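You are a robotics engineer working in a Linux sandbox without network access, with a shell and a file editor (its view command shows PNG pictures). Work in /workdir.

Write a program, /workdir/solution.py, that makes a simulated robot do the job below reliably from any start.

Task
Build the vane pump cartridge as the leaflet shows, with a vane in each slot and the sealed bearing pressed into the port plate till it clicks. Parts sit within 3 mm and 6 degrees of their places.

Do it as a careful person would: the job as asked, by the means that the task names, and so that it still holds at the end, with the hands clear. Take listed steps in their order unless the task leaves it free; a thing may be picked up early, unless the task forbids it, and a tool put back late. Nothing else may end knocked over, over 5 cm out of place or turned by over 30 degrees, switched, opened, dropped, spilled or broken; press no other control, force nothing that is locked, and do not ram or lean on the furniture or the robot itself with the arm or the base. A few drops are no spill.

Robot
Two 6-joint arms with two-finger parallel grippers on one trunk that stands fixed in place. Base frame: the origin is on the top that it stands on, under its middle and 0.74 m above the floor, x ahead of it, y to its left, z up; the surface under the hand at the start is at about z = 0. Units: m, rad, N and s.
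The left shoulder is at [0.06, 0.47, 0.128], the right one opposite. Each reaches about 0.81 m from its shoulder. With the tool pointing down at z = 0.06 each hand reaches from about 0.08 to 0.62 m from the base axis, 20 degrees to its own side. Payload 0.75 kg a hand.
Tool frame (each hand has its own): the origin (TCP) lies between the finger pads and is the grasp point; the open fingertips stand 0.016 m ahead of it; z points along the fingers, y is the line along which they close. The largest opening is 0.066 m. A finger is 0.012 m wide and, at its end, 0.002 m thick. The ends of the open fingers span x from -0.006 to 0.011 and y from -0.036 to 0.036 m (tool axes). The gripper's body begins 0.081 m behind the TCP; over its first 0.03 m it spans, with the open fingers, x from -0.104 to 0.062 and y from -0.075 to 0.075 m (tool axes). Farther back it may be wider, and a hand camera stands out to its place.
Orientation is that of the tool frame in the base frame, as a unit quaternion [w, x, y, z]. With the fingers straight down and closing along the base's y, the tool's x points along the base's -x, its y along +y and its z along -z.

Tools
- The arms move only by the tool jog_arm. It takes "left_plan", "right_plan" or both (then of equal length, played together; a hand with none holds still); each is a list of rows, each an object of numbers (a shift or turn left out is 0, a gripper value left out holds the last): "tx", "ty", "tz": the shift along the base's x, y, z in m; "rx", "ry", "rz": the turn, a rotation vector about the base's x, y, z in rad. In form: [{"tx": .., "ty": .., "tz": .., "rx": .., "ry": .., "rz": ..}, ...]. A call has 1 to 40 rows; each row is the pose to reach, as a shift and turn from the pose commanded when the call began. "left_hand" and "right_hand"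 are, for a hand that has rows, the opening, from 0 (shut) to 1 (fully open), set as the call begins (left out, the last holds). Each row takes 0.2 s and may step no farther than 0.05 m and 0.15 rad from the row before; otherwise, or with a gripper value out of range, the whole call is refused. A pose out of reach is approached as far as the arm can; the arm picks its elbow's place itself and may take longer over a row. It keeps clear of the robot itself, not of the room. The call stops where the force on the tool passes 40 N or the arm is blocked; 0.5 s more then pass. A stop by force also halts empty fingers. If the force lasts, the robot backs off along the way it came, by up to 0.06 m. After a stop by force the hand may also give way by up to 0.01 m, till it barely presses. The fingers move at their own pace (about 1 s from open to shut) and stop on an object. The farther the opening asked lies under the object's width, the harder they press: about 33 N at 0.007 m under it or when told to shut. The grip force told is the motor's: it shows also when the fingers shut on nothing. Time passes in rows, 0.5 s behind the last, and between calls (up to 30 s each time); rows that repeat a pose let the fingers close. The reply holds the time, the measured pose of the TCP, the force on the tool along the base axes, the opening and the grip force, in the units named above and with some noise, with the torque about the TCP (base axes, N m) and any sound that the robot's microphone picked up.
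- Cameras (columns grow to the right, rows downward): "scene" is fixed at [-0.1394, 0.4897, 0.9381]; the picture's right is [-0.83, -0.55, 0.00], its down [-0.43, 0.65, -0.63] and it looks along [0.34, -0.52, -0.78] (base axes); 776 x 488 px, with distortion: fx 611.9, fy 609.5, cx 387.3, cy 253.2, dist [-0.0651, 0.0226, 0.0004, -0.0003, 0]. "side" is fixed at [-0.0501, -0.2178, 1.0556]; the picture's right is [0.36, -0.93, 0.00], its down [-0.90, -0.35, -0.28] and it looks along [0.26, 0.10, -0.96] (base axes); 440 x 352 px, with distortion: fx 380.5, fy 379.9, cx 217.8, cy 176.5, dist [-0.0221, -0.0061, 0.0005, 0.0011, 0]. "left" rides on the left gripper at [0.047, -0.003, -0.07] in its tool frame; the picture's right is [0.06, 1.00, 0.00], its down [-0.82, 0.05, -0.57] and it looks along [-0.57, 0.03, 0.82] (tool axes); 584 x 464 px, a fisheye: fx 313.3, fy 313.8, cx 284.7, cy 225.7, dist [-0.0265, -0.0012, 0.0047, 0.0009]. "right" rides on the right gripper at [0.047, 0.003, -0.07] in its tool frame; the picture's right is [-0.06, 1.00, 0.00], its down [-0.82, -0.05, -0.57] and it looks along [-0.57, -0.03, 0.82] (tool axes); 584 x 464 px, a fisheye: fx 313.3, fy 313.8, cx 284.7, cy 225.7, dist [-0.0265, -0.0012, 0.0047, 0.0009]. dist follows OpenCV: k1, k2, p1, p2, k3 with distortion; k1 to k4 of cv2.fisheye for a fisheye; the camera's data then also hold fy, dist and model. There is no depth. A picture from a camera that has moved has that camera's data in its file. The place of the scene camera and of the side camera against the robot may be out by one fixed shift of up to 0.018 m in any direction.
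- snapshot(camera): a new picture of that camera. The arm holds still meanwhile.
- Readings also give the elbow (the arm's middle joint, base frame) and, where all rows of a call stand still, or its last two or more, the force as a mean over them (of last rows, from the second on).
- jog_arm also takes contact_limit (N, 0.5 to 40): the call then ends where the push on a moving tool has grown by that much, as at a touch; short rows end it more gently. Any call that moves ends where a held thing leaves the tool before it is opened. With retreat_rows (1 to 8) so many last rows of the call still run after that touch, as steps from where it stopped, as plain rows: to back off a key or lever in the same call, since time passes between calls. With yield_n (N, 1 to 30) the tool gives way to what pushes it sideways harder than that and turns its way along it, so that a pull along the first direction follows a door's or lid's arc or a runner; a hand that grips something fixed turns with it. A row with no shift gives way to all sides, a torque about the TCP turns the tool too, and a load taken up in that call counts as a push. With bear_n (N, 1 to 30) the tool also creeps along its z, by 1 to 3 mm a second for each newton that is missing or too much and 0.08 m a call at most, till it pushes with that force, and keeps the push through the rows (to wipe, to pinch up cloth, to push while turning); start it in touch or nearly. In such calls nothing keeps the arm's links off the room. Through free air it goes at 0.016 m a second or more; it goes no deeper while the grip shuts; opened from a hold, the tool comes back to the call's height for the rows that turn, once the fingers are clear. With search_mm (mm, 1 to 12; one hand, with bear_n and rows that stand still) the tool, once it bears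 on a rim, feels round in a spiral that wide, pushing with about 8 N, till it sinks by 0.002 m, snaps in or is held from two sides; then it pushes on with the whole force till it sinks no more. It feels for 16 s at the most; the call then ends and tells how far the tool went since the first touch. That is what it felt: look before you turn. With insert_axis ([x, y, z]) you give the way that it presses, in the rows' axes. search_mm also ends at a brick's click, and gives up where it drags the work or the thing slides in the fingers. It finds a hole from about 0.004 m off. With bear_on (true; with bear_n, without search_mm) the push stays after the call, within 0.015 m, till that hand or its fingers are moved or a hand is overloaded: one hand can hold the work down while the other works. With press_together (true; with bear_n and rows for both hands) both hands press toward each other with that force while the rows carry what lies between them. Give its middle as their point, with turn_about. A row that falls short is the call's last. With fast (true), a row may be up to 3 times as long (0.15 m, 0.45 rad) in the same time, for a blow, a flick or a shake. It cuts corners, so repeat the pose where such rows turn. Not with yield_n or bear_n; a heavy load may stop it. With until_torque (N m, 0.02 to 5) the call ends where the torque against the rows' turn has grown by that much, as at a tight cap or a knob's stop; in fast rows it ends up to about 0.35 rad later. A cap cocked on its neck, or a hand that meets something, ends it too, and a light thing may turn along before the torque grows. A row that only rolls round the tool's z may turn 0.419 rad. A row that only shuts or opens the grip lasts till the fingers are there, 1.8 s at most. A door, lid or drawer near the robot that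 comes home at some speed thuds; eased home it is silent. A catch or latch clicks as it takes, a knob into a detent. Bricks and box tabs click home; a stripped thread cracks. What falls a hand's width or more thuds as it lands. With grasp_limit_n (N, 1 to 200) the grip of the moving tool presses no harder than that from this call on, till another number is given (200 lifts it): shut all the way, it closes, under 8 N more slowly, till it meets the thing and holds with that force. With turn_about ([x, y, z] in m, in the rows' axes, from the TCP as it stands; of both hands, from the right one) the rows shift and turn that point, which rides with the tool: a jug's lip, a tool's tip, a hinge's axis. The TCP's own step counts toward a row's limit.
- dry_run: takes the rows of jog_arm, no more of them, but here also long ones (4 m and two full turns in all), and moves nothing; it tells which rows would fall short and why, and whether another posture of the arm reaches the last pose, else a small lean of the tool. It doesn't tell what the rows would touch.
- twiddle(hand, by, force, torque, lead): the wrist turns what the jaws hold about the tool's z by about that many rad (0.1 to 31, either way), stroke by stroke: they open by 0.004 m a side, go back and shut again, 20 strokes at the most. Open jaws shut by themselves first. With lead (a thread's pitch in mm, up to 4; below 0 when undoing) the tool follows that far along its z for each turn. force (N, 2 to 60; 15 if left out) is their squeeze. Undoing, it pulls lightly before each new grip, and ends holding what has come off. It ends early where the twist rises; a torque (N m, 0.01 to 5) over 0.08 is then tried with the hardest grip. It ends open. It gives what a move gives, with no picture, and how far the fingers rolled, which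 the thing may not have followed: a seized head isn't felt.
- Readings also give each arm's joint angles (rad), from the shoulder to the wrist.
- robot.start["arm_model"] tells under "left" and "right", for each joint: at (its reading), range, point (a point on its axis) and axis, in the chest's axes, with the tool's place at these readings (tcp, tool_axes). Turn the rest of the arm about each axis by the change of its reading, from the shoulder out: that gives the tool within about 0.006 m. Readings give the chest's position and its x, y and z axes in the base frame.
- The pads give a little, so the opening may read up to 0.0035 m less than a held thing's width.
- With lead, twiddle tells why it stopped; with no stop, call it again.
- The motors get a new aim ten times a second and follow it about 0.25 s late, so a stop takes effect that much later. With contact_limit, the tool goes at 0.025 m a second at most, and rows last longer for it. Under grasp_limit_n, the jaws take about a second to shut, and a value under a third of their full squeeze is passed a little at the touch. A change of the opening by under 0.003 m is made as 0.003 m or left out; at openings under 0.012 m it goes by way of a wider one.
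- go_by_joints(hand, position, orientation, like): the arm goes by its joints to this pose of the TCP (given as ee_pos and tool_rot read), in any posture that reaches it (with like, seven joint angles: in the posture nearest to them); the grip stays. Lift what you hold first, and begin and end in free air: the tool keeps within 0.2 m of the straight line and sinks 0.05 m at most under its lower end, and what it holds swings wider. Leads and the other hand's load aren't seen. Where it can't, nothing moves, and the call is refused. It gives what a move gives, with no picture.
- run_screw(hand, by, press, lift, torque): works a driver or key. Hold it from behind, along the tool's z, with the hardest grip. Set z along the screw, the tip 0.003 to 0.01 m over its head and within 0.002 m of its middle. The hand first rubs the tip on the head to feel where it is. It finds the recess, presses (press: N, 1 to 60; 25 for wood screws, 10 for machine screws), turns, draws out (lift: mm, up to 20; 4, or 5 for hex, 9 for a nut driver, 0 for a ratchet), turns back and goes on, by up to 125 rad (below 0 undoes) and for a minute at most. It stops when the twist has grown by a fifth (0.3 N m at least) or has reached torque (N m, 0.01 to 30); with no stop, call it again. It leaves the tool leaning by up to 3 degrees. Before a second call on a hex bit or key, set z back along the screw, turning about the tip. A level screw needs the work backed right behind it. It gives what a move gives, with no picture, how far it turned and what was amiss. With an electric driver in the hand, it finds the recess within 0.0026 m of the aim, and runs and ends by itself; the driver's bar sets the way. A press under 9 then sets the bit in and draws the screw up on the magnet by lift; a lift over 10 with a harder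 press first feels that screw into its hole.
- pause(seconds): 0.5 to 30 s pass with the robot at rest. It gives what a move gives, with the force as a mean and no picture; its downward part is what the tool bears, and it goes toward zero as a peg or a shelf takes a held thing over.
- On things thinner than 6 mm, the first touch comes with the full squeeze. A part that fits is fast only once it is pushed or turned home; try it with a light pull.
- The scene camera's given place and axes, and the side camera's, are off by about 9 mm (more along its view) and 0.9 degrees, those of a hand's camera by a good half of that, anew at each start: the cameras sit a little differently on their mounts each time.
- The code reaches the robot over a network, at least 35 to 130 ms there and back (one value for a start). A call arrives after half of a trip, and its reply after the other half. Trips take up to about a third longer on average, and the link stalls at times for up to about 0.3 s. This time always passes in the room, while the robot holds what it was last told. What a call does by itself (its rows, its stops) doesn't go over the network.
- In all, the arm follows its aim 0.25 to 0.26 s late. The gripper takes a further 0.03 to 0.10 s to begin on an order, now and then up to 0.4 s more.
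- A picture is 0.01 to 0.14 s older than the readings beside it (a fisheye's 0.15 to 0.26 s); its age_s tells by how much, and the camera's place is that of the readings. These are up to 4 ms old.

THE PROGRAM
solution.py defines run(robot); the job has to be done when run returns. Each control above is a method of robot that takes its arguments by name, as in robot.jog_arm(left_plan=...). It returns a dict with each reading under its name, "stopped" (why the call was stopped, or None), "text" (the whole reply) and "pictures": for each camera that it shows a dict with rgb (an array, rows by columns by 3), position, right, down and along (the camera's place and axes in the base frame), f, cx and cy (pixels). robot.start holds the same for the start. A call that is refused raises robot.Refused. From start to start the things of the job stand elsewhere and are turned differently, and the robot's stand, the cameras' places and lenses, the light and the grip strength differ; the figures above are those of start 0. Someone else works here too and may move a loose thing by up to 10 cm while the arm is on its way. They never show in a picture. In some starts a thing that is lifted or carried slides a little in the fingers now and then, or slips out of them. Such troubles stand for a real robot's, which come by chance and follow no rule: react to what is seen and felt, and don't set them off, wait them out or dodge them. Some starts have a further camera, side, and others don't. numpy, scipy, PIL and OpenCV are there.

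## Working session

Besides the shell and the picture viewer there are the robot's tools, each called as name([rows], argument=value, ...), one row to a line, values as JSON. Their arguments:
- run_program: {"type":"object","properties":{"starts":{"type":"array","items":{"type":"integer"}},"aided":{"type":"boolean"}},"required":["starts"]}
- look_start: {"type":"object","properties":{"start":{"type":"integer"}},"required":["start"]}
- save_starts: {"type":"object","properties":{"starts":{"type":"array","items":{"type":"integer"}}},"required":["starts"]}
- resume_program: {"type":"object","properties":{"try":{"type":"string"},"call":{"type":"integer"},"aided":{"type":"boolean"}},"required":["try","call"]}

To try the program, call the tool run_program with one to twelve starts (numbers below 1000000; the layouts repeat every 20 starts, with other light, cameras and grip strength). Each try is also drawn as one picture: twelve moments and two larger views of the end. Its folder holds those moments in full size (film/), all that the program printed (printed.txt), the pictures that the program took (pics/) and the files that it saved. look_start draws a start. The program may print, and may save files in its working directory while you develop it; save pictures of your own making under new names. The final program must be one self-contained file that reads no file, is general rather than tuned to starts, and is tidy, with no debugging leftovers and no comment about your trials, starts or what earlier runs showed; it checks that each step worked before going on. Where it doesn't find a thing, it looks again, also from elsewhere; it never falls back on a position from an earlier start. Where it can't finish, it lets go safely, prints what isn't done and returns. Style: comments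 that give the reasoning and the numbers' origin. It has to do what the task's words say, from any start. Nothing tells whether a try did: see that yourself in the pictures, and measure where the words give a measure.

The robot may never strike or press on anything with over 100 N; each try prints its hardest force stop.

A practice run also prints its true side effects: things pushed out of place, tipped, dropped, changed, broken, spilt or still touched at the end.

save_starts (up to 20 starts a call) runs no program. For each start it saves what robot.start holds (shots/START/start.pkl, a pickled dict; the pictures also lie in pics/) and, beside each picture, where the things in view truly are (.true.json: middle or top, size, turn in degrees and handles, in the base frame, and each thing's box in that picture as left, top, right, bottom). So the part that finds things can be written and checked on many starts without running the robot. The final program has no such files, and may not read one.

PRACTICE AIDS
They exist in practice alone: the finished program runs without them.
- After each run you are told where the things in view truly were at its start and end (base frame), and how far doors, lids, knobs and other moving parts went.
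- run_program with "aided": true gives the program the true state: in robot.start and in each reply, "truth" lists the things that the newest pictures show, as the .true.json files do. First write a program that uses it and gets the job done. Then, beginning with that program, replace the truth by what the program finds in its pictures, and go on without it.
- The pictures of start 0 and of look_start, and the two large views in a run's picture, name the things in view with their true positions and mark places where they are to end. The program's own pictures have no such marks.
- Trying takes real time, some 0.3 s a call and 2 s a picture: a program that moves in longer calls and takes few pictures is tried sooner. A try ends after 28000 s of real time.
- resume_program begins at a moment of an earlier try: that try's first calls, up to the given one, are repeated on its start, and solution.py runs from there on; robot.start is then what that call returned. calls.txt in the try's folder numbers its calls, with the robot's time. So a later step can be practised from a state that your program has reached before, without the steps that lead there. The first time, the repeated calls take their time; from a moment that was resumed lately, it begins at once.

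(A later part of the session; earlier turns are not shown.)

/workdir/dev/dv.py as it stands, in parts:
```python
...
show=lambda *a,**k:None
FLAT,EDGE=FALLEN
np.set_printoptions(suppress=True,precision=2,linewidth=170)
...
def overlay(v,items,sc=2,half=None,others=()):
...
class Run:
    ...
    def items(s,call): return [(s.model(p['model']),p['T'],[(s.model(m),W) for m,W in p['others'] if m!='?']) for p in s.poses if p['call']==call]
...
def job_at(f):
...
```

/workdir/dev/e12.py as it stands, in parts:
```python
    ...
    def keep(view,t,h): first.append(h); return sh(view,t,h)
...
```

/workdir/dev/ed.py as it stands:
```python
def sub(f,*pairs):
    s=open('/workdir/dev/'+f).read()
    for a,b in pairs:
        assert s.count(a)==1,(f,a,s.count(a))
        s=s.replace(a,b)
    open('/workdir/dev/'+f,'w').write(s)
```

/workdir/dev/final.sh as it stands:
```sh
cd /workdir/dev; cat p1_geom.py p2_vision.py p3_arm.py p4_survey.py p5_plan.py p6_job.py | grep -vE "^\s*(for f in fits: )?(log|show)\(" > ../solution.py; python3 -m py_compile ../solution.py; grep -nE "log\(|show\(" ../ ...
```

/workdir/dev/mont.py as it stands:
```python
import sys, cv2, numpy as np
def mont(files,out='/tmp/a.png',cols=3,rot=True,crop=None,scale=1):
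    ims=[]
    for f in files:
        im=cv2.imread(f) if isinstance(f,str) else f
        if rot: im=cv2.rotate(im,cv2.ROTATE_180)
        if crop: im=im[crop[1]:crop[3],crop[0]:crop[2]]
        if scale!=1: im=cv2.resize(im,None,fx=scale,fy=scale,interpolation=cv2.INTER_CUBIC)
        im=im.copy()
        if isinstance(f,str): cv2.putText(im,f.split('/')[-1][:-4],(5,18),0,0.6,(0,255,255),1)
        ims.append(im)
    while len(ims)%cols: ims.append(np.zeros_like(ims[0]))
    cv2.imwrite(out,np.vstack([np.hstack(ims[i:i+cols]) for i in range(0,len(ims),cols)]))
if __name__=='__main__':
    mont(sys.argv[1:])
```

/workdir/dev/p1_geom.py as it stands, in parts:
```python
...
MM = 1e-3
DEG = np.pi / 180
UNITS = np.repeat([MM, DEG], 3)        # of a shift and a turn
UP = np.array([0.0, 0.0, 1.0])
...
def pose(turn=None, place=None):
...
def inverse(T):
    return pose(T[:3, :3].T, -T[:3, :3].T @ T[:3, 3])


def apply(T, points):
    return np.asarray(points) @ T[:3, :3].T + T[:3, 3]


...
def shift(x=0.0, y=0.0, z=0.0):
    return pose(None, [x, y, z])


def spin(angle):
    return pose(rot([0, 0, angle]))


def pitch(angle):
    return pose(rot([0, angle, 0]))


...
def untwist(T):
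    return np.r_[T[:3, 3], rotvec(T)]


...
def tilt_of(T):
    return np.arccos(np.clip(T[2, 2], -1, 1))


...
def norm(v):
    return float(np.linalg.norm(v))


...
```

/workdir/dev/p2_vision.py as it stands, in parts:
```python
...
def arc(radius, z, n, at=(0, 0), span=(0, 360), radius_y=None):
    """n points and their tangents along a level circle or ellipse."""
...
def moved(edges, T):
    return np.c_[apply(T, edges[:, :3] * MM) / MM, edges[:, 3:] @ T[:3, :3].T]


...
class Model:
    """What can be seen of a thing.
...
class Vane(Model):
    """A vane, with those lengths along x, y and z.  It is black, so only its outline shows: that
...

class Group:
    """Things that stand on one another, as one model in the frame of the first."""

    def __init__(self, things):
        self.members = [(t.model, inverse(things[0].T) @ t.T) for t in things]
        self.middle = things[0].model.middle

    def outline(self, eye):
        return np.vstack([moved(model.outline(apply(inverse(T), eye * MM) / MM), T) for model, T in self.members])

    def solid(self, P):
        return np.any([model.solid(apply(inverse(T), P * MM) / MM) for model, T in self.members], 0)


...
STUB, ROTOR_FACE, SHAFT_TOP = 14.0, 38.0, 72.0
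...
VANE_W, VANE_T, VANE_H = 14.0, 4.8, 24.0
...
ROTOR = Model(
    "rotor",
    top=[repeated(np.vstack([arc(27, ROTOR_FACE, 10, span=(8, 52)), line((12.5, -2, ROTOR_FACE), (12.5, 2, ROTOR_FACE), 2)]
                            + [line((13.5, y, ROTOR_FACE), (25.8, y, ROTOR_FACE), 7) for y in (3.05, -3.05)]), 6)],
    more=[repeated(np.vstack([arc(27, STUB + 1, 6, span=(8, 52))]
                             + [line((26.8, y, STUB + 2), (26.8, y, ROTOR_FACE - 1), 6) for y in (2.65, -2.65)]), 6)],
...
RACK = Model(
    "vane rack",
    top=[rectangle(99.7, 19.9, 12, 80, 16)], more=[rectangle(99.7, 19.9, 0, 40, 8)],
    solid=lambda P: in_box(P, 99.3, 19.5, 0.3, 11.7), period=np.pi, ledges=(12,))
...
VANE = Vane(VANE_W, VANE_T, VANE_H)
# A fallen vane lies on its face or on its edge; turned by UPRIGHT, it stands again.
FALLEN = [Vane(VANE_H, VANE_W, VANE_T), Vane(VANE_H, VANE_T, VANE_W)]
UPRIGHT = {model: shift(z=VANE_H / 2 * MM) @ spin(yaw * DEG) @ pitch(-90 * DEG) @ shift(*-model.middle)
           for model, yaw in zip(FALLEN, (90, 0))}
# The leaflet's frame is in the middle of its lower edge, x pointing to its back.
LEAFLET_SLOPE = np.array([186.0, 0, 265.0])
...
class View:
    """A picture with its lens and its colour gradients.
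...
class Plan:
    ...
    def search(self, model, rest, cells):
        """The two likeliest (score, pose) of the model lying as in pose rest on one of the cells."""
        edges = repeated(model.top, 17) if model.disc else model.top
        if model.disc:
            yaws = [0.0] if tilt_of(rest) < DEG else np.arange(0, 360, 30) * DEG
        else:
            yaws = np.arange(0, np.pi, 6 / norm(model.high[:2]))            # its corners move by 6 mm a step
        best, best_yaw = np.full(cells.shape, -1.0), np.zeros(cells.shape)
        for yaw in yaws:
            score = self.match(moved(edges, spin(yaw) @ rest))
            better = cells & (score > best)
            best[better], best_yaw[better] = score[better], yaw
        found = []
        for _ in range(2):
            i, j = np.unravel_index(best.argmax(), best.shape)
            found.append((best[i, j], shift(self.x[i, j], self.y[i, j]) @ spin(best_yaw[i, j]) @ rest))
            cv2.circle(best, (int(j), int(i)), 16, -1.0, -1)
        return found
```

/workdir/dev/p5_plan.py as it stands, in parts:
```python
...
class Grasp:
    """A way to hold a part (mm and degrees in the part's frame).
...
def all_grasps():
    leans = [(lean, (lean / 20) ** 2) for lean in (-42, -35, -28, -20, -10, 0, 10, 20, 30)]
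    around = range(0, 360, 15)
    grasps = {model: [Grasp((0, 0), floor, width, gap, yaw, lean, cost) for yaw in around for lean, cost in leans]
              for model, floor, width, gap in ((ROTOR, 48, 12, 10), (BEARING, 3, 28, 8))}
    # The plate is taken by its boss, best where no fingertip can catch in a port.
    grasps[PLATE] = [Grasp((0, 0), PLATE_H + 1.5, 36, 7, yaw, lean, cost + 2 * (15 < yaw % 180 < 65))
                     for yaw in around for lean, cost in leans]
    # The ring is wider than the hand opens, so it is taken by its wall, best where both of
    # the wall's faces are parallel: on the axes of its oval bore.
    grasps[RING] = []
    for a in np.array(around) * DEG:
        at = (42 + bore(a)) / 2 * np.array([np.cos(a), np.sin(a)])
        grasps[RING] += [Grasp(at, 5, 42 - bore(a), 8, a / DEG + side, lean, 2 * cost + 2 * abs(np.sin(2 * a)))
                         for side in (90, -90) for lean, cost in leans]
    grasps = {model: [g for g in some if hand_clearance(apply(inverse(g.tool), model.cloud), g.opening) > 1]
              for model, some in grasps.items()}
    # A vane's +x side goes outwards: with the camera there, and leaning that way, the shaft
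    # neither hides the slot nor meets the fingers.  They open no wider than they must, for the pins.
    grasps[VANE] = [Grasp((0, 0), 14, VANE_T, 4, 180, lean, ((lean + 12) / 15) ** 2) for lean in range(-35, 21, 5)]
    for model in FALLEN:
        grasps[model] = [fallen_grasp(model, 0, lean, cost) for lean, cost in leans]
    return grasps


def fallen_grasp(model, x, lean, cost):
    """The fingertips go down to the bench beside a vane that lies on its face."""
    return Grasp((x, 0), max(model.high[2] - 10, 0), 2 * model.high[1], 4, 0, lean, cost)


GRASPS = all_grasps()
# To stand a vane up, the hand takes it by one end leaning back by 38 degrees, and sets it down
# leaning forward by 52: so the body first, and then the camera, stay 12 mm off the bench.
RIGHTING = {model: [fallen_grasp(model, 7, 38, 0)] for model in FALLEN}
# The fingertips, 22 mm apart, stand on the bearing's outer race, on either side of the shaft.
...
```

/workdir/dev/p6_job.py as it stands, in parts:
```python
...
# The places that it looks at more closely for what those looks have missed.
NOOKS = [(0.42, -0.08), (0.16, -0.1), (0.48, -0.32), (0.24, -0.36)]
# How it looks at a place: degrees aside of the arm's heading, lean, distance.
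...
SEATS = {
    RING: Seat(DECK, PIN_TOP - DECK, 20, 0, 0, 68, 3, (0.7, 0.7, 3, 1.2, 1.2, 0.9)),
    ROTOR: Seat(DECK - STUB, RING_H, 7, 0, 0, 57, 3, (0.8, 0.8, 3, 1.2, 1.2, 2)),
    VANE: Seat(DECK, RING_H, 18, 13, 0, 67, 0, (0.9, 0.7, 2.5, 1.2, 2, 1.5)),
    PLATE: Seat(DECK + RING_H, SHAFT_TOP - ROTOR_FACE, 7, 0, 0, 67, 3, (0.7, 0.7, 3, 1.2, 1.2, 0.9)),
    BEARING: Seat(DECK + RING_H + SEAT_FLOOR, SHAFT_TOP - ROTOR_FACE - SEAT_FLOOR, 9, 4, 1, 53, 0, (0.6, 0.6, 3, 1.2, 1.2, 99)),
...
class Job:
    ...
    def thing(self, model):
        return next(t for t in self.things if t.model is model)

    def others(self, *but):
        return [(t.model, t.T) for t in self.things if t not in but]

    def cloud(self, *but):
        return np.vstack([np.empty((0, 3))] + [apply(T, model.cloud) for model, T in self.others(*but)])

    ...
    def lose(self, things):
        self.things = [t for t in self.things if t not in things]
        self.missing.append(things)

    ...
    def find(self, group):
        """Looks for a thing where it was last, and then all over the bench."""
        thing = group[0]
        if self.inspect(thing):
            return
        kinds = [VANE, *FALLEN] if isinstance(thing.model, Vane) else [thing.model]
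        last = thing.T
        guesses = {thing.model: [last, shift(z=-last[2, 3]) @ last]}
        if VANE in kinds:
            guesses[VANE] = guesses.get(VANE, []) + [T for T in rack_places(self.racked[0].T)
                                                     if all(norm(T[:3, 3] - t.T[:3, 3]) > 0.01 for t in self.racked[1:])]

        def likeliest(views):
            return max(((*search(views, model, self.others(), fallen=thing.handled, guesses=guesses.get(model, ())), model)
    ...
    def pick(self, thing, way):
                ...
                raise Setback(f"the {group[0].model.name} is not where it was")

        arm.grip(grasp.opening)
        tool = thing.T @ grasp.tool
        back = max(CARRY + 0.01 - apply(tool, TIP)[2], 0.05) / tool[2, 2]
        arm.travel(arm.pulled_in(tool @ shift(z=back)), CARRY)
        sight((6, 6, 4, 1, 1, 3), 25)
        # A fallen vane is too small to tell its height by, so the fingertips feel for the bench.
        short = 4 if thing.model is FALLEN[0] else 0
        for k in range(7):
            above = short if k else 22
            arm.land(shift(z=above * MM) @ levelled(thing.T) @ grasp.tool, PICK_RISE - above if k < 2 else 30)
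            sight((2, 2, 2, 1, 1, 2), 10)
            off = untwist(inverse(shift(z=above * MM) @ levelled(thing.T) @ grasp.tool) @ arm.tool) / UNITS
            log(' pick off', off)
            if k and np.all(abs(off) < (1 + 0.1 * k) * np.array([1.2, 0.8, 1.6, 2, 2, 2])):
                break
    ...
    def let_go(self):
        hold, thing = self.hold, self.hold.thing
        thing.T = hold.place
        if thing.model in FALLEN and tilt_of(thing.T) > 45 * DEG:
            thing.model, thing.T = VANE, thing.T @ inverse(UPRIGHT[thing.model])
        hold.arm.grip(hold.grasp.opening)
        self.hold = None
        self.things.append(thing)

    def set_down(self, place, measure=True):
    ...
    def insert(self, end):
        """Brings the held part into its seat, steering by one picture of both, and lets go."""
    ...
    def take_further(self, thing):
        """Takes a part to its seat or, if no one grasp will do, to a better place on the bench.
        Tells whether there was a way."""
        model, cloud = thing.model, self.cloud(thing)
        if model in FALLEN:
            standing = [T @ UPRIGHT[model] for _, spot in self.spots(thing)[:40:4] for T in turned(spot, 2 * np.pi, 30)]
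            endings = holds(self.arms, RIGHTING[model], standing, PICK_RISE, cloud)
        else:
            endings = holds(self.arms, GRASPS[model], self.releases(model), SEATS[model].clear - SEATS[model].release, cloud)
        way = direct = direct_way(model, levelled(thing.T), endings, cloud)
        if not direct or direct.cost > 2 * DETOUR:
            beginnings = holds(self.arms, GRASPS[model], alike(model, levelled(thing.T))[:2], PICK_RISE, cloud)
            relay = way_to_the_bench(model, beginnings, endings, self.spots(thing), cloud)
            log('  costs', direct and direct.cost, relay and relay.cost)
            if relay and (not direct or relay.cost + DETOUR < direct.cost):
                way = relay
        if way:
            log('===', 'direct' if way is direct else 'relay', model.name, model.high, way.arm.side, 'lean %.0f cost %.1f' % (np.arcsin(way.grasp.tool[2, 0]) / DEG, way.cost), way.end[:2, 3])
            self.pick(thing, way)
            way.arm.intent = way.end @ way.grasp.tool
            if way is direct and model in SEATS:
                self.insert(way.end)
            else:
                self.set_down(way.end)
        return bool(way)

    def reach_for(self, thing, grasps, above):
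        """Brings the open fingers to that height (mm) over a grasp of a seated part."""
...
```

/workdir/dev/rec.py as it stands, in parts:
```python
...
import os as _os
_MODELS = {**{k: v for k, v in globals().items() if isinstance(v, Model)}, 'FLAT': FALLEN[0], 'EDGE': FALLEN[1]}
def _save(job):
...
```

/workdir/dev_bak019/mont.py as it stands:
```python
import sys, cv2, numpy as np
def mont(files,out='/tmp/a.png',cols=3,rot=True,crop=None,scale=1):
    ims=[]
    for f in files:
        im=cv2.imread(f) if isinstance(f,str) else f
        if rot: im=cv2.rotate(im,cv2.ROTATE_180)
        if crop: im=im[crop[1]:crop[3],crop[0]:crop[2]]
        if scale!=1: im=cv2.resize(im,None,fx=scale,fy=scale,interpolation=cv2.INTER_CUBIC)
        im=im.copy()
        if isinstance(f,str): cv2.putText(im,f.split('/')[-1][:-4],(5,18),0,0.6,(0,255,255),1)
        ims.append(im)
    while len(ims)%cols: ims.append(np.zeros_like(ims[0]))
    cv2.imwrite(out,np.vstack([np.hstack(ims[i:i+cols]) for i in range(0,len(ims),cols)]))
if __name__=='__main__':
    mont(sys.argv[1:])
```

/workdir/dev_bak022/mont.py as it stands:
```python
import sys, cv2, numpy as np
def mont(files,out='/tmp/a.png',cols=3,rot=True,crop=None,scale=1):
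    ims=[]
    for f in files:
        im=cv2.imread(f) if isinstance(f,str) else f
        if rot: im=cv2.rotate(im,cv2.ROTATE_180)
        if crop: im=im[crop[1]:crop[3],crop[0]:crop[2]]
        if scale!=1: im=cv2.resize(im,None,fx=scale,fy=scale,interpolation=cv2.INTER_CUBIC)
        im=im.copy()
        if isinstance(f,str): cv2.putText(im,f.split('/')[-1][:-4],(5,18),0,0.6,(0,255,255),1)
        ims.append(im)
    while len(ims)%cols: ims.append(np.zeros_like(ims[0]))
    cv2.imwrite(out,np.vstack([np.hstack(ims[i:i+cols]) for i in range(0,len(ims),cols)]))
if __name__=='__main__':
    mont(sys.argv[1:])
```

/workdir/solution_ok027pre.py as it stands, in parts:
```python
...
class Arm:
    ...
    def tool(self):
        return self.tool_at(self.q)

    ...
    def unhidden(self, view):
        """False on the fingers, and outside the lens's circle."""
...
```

View /tmp/a.png

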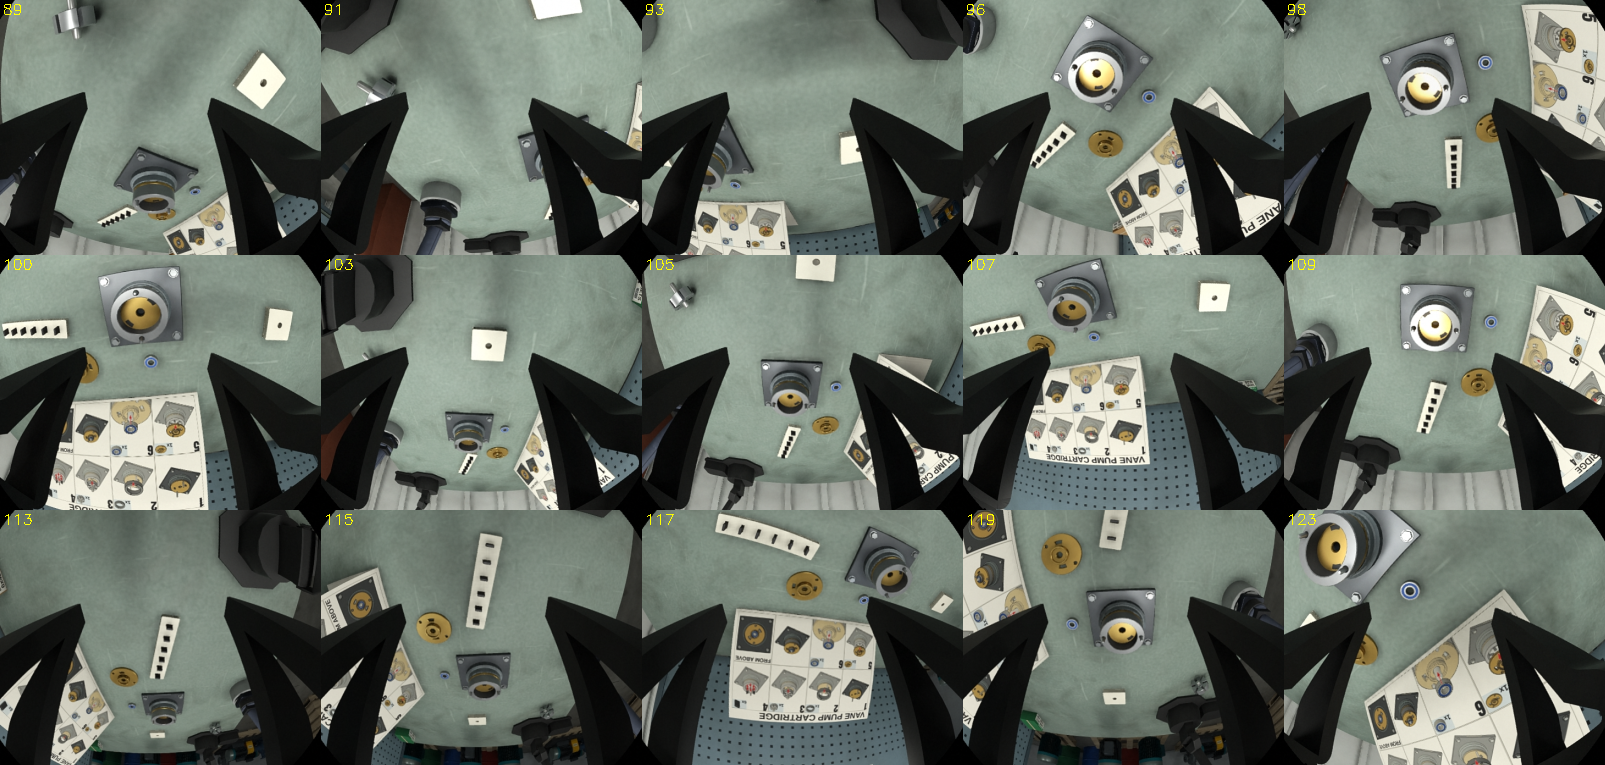

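```bash
cd /workdir/dev; mkdir -p ../dev_bak037; cp p?_*.py rec.py ../dev_bak037/; grep -n "FALLEN\|UPRIGHT\|RIGHTING" p?_*.py rec.py dv.py sab.py | cut -c1-170; cat > /tmp/e.py <<'E'
import sys; sys.path.insert(0,'/workdir/dev')
from ed import sub
sub('p2_vision.py',
('''class Group:
''','''class Toppled(Model):
    """A round part that lies on its rim, its top towards +x.  standing: those of its edges that
    look the same however far it has rolled; lying: their pose."""

    def __init__(self, standing, lying, rests):
        self.standing, self.lying = standing, lying
        edges = self.outline(1000 * UP)
        upper = edges[:, 2] > lying[2, 3] / MM - 1
        super().__init__(standing.name, [edges[upper]], [edges[~upper]], period=2 * np.pi, rests=rests,
                         solid=lambda P: standing.solid(apply(inverse(lying), P * MM) / MM))

    def outline(self, eye):
        return moved(self.standing.outline(apply(inverse(self.lying), eye * MM) / MM), self.lying)


class Group:
'''),
('''# A fallen vane lies on its face or on its edge; turned by UPRIGHT, it stands again.
FALLEN = [Vane(VANE_H, VANE_W, VANE_T), Vane(VANE_H, VANE_T, VANE_W)]
UPRIGHT = {model: shift(z=VANE_H / 2 * MM) @ spin(yaw * DEG) @ pitch(-90 * DEG) @ shift(*-model.middle)
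           for model, yaw in zip(FALLEN, (90, 0))}
''','''FLAT_VANE, EDGEWISE_VANE = Vane(VANE_H, VANE_W, VANE_T), Vane(VANE_H, VANE_T, VANE_W)
TOPPLED_ROTOR = Toppled(
    Model("rotor", [arc(26.8, STUB + 0.3, 70), arc(26.8, ROTOR_FACE - 0.3, 70), arc(5.6, 0.3, 14), arc(5.6, SHAFT_TOP - 0.3, 14)],
          posts=[*ROTOR.posts, (5.9, 1, STUB - 1, 0, 6)], solid=rotor_solid),
    lying=shift(z=27 * MM) @ pitch(90 * DEG) @ shift(z=-(STUB + ROTOR_FACE) / 2 * MM),
    rests=[shift(z=6.3 * MM) @ pitch(32 * DEG)])           # further over, onto the end of its shaft
# For each way in which a part that has fallen over may lie: the part, and how it is turned to stand.
FALLEN = {model: (VANE, shift(z=VANE_H / 2 * MM) @ spin(yaw * DEG) @ pitch(-90 * DEG) @ shift(*-model.middle))
          for model, yaw in ((FLAT_VANE, 90), (EDGEWISE_VANE, 0))}
FALLEN[TOPPLED_ROTOR] = (ROTOR, inverse(TOPPLED_ROTOR.lying))
'''),
("yaws = np.arange(0, np.pi, 6 / norm(model.high[:2]))            # its","yaws = np.arange(0, model.period, 6 / norm(model.high[:2]))     # its"))
sub('p5_plan.py',
('''        grasps[model] = [fallen_grasp(model, 0, lean, cost) for lean, cost in leans]
''','''        grasps[model] = [fallen_grasp(model, lean, cost) for lean, cost in leans]
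'''),
('''def fallen_grasp(model, x, lean, cost):
    """The fingertips go down to the bench beside a vane that lies on its face."""
    return Grasp((x, 0), max(model.high[2] - 10, 0), 2 * model.high[1], 4, 0, lean, cost)
''','''def fallen_grasp(model, lean, cost, x=0):
    """The rotor is taken across its middle, where its weight has no lever; a vane at x from its
    middle, with the fingertips down on the bench if it lies flat."""
    if model is TOPPLED_ROTOR:
        return Grasp((0, 0), 19, 54, 6, 0, lean, cost)
    return Grasp((x, 0), max(model.high[2] - 10, 0), 2 * model.high[1], 4, 0, lean, cost)
'''),
('''# To stand a vane up, the hand takes it by one end leaning back by 38 degrees, and sets it down
# leaning forward by 52: so the body first, and then the camera, stay 12 mm off the bench.
RIGHTING = {model: [fallen_grasp(model, 7, 38, 0)] for model in FALLEN}''',
'''# To stand a part up, the hand takes it leaning back by 38 degrees, and sets it down leaning
# forward by 52: so the body first, and then the camera, stay 12 mm off the bench.
RIGHTING = {model: [fallen_grasp(model, 38, 0, x=7)] for model in FALLEN}'''))
sub('p6_job.py',
("kinds = [VANE, *FALLEN] if isinstance(thing.model, Vane) else [thing.model]",
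 "kinds = [model for model in (RACK, *SEATS, *FALLEN) if model.name == thing.model.name]"),
("short = 4 if thing.model is FALLEN[0] else 0","short = 4 if thing.model is FLAT_VANE else 0"),
('''        if thing.model in FALLEN and tilt_of(thing.T) > 45 * DEG:
            thing.model, thing.T = VANE, thing.T @ inverse(UPRIGHT[thing.model])
''','''        if thing.model in FALLEN and tilt_of(thing.T) > 60 * DEG:
            thing.model, upright = FALLEN[thing.model]
            thing.T = thing.T @ inverse(upright)
'''),
("standing = [T @ UPRIGHT[model] for","standing = [T @ FALLEN[model][1] for"),
('''                self.set_down(way.end)
        return''','''                self.set_down(way.end)
                if thing.model is not model:        # it was stood up, and may not have stayed so
                    self.lose([thing])
        return'''),
("NOOKS = [(0.42, -0.08), (0.16, -0.1), (0.48, -0.32), (0.24, -0.36)]","NOOKS = [(0.42, -0.08), (0.16, -0.1), (0.48, -0.32), (0.24, -0.36), (0.03, -0.24)]"))
sub('rec.py',("_MODELS = {**{k: v for k, v in globals().items() if isinstance(v, Model)}, 'FLAT': FALLEN[0], 'EDGE': FALLEN[1]}","_MODELS = {k: v for k, v in globals().items() if isinstance(v, Model)}"))
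sub('dv.py',("FLAT,EDGE=FALLEN","FLAT,EDGE=FLAT_VANE,EDGEWISE_VANE"))
E
python3 /tmp/e.py; sed -n '60,90p' dv.py; python3 -c "
from dv import *
m=TOPPLED_ROTOR; print(m.low,m.high,len(m.top),len(m.edges)); print(apply(m.rests[1],m.cloud)[:,2].min()/MM, np.sort(apply(m.rests[1],m.cloud[m.cloud[:,0]>.04])[:,2])[:2]/MM)"
```

```text
p2_vision.py:198:# A fallen vane lies on its face or on its edge; turned by UPRIGHT, it stands again.
p2_vision.py:199:FALLEN = [Vane(VANE_H, VANE_W, VANE_T), Vane(VANE_H, VANE_T, VANE_W)]
p2_vision.py:200:UPRIGHT = {model: shift(z=VANE_H / 2 * MM) @ spin(yaw * DEG) @ pitch(-90 * DEG) @ shift(*-model.middle)
p2_vision.py:201:           for model, yaw in zip(FALLEN, (90, 0))}
p5_plan.py:65:    for model in FALLEN:
p5_plan.py:78:RIGHTING = {model: [fallen_grasp(model, 7, 38, 0)] for model in FALLEN}
p6_job.py:243:        kinds = [VANE, *FALLEN] if isinstance(thing.model, Vane) else [thing.model]
p6_job.py:365:        short = 4 if thing.model is FALLEN[0] else 0
p6_job.py:396:        if thing.model in FALLEN and tilt_of(thing.T) > 45 * DEG:
p6_job.py:397:            thing.model, thing.T = VANE, thing.T @ inverse(UPRIGHT[thing.model])
p6_job.py:512:        if model in FALLEN:
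p6_job.py:513:            standing = [T @ UPRIGHT[model] for _, spot in self.spots(thing)[:40:4] for T in turned(spot, 2 * np.pi, 30)]
p6_job.py:514:            endings = holds(self.arms, RIGHTING[model], standing, PICK_RISE, cloud)
rec.py:54:_MODELS = {**{k: v for k, v in globals().items() if isinstance(v, Model)}, 'FLAT': FALLEN[0], 'EDGE': FALLEN[1]}
dv.py:8:FLAT,EDGE=FALLEN
    def model(s,m):
        if isinstance(m,str): return globals()[m]
        return Group([Thing(globals()[k],T) for k,T in m])
def job_at(f):
    d=pickle.load(open(f,'rb')); things={}
    if R0.start is None: R0.start=start(0)
    job=Job(R0)
    for k,v in d['things'].items():
        things[k]=Thing(globals()[v['model']],v['T'])
    arms={a.side:a for a in job.arms}
    unpack=lambda o:([unpack(x) for x in o] if isinstance(o,list) else things[o[1]] if isinstance(o,tuple) and o[0]=='thing' else arms[o[1]] if isinstance(o,tuple) and o[0]=='arm' else o)
    vars(job).update({k:unpack(v) for k,v in d['job'].items()})
    for s,a in arms.items(): vars(a).update(d['arms'][s]); a.reply=d['replies'][s]
    return job
[-25.7  -26.99   0.23] [45.7  26.99 53.77] 152 232
0.2924394981723153 [0.35 0.35]
```

```bash
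cd /workdir/dev; cat >> dv.py <<'E'
def raw_view(R,job,call):
    """any snapshot of a run, posed with the job's calibration"""
    side=R.calls[call-1][1]['camera']; arm=next(a for a in job.arms if a.side==side)
    arm.reply=next(c[2] for c in R.calls[:call][::-1] if c[0]!='snapshot' and not isinstance(c[2],str) and side+'_ee_pos' in c[2])
    pic=dict(R.calls[call-1][2]['pictures'][side]); pic['rgb']=cv2.imread(R.PF[call])[...,::-1].copy()
    v=View(pic); v.q,v.opening,v.arm,v.T,v.call=arm.q,arm.opening,arm,arm.tool@arm.mount,call; v.free=arm.unhidden(v); return v
E
cat > t53.py <<'E'
from dv import *
import dv,time
R=Run('037_start84'); job=job_at(R.d+'/state_86.pkl')
for calls in ([89,91,93],[103,105,107,109]):
    V=[raw_view(R,job,c) for c in calls]; t=time.time()
    merit,fits=search(V,TOPPLED_ROTOR,job.others(),fallen=False)
    print('==',merit,time.time()-t,fits and untwist(fits[0].T)/UNITS)
    if calls[0]==89 or merit>0: keep=fits
T=keep[0].T if keep else None
if T is not None: cv2.imwrite('/tmp/a.png',np.hstack([overlay(f.view,[(TOPPLED_ROTOR,f.T)],3,70) for f in keep]))
E
python3 t53.py
```

```text
    rotor merit -0.25 [298.98 147.31   0.  ] [301.49 127.3   18.86] ['0.32', '0.22']
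    rotor merit -0.10 [264.48 355.81   0.  ] [272.82 352.73   9.62] ['0.30']
    rotor merit -0.24 [357.95  43.5    0.  ] [340.86  42.17  -7.14] ['0.16']
    rotor merit -0.09 [283.98 135.31   6.3 ] [296.79  99.01 -10.16] ['0.40', '0.30']
    rotor merit -0.31 [278.45 307.5    6.3 ] [280.6  329.3    2.81] ['0.41', '0.26', '0.22']
    rotor merit -0.19 [ 76.8  317.17   6.3 ] [ 74.6  314.19   1.3 ] ['0.21']
== 0 25.815202713012695 []
    rotor merit -0.11 [470.96  69.23   0.  ] [476.67  73.4    2.46] ['0.35', '0.34']
    rotor merit -0.62 [205.56 150.85   0.  ] [204.53 147.59  -4.01] ['0.23', '0.19', '0.16']
    rotor merit -0.75 [352.56 150.85   0.  ] [355.28 141.1   -0.51] ['0.25', '0.23', '0.21', '0.16']
    rotor merit 0.38 [372.75 -52.89   6.3 ] [377.67 -79.94 -14.59] ['0.68', '0.50']
    rotor merit -0.22 [479.96  10.73   6.3 ] [472.09  17.66   4.67] ['0.33', '0.25']
    rotor merit -0.08 [491.96  88.73   6.3 ] [505.55  73.29   2.77] ['0.36', '0.36']
== 0 75.81940960884094 []
```

```bash
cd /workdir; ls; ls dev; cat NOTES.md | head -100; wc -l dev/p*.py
```

```text
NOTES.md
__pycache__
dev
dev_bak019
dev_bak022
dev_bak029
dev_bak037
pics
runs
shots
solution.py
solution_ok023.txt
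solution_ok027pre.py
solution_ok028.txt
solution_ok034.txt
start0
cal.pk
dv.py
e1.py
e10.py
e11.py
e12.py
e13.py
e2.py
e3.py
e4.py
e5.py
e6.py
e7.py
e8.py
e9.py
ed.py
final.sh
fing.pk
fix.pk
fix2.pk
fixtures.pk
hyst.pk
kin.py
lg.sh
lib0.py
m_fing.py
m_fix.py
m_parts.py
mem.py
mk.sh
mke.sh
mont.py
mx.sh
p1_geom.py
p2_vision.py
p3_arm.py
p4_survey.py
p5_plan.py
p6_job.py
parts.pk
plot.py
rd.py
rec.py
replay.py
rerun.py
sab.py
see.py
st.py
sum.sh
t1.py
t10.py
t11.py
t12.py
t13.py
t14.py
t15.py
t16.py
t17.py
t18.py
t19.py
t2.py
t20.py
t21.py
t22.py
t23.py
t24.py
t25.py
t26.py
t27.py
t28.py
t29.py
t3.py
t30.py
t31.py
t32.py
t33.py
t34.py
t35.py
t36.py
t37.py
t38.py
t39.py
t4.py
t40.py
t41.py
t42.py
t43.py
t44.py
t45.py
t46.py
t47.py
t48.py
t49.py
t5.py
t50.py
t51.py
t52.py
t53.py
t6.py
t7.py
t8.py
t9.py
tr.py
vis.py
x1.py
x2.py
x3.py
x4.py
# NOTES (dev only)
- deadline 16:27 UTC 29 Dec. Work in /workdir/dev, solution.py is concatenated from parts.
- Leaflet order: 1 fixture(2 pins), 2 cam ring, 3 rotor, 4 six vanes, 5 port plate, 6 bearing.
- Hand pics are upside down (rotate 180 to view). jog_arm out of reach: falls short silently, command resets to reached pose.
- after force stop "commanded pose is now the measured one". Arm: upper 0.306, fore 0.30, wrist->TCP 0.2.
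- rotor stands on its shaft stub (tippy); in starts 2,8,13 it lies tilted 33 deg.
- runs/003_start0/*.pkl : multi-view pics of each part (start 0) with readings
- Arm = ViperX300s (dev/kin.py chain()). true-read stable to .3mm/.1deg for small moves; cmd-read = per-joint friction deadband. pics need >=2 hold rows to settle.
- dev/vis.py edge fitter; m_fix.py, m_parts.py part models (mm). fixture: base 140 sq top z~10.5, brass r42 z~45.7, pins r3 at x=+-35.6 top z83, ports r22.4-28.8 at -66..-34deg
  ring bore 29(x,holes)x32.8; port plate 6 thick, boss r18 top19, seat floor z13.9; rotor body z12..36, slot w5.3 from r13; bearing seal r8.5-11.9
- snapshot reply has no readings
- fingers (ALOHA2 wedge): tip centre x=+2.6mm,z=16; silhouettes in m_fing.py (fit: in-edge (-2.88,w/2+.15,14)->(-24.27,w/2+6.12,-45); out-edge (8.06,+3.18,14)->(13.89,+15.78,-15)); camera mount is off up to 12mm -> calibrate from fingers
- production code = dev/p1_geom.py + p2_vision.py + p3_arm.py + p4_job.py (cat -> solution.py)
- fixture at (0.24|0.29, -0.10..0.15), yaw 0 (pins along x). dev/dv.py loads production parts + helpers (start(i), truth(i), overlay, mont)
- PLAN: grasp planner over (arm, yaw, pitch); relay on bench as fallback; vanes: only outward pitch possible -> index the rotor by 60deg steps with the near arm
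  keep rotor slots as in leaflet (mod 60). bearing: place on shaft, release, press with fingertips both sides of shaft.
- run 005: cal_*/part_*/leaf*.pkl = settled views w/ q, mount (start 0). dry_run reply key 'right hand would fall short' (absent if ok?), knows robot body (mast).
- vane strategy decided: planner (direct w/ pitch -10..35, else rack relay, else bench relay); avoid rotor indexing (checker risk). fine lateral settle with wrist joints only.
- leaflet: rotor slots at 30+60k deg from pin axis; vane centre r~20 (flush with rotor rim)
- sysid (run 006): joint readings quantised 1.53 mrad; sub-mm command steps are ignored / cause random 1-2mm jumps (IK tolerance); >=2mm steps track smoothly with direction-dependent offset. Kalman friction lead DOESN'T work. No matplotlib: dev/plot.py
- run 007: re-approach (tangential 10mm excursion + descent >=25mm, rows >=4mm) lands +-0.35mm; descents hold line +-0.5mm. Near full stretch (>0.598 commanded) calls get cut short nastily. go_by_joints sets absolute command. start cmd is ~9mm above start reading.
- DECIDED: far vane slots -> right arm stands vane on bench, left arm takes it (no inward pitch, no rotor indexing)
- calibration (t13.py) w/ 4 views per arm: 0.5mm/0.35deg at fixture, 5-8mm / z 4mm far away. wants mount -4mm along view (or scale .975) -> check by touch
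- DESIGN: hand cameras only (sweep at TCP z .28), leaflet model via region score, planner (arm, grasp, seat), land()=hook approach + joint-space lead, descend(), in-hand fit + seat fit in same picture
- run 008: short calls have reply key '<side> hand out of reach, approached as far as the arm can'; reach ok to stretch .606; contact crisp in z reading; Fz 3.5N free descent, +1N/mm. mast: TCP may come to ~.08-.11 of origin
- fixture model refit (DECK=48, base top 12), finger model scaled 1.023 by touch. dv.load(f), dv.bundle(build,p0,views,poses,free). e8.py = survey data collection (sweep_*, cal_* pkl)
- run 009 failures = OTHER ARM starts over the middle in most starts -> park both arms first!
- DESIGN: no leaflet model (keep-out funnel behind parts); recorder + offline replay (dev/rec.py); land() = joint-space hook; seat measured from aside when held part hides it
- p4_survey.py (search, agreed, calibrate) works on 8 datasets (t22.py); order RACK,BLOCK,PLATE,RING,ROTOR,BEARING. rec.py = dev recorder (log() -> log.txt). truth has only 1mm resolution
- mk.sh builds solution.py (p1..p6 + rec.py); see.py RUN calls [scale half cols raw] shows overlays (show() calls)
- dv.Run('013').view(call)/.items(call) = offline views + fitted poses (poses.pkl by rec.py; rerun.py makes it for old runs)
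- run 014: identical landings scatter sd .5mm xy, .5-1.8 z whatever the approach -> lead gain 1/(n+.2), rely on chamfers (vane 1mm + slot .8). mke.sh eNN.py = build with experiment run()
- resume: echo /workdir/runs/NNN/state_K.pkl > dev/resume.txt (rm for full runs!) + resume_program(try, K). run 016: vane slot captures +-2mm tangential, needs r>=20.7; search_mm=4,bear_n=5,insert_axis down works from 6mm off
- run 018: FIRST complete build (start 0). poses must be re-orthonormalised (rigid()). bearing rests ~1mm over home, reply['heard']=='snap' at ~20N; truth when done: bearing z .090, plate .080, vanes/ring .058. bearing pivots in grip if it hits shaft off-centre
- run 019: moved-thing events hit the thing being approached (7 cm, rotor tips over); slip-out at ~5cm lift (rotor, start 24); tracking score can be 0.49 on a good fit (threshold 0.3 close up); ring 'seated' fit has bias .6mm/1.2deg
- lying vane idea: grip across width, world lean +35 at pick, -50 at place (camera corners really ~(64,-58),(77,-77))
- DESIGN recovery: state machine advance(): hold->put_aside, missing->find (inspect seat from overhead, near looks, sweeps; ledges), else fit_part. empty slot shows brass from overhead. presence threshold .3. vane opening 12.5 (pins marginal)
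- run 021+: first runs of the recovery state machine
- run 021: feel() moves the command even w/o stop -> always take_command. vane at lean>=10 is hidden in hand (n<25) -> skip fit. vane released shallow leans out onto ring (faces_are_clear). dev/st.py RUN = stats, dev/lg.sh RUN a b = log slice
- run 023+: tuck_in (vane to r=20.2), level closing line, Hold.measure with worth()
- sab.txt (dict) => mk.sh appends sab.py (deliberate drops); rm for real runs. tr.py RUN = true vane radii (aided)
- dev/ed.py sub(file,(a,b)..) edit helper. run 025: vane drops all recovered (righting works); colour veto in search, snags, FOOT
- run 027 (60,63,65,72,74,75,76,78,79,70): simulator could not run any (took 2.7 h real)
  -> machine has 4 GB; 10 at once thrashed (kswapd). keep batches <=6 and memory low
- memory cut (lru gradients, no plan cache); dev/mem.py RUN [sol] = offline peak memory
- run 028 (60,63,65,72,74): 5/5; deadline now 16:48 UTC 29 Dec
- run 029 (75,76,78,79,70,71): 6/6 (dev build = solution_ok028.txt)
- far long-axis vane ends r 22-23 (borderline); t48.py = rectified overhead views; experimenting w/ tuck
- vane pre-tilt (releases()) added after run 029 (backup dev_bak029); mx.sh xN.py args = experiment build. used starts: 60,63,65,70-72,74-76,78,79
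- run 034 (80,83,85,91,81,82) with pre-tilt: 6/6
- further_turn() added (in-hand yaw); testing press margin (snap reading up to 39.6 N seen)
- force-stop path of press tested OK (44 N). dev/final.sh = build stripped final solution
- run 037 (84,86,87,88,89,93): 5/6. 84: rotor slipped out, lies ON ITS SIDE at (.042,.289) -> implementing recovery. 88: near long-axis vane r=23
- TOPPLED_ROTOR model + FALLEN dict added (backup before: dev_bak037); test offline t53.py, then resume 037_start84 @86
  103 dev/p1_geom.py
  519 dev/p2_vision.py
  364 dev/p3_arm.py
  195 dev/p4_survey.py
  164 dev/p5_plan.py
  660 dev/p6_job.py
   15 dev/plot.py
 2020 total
```

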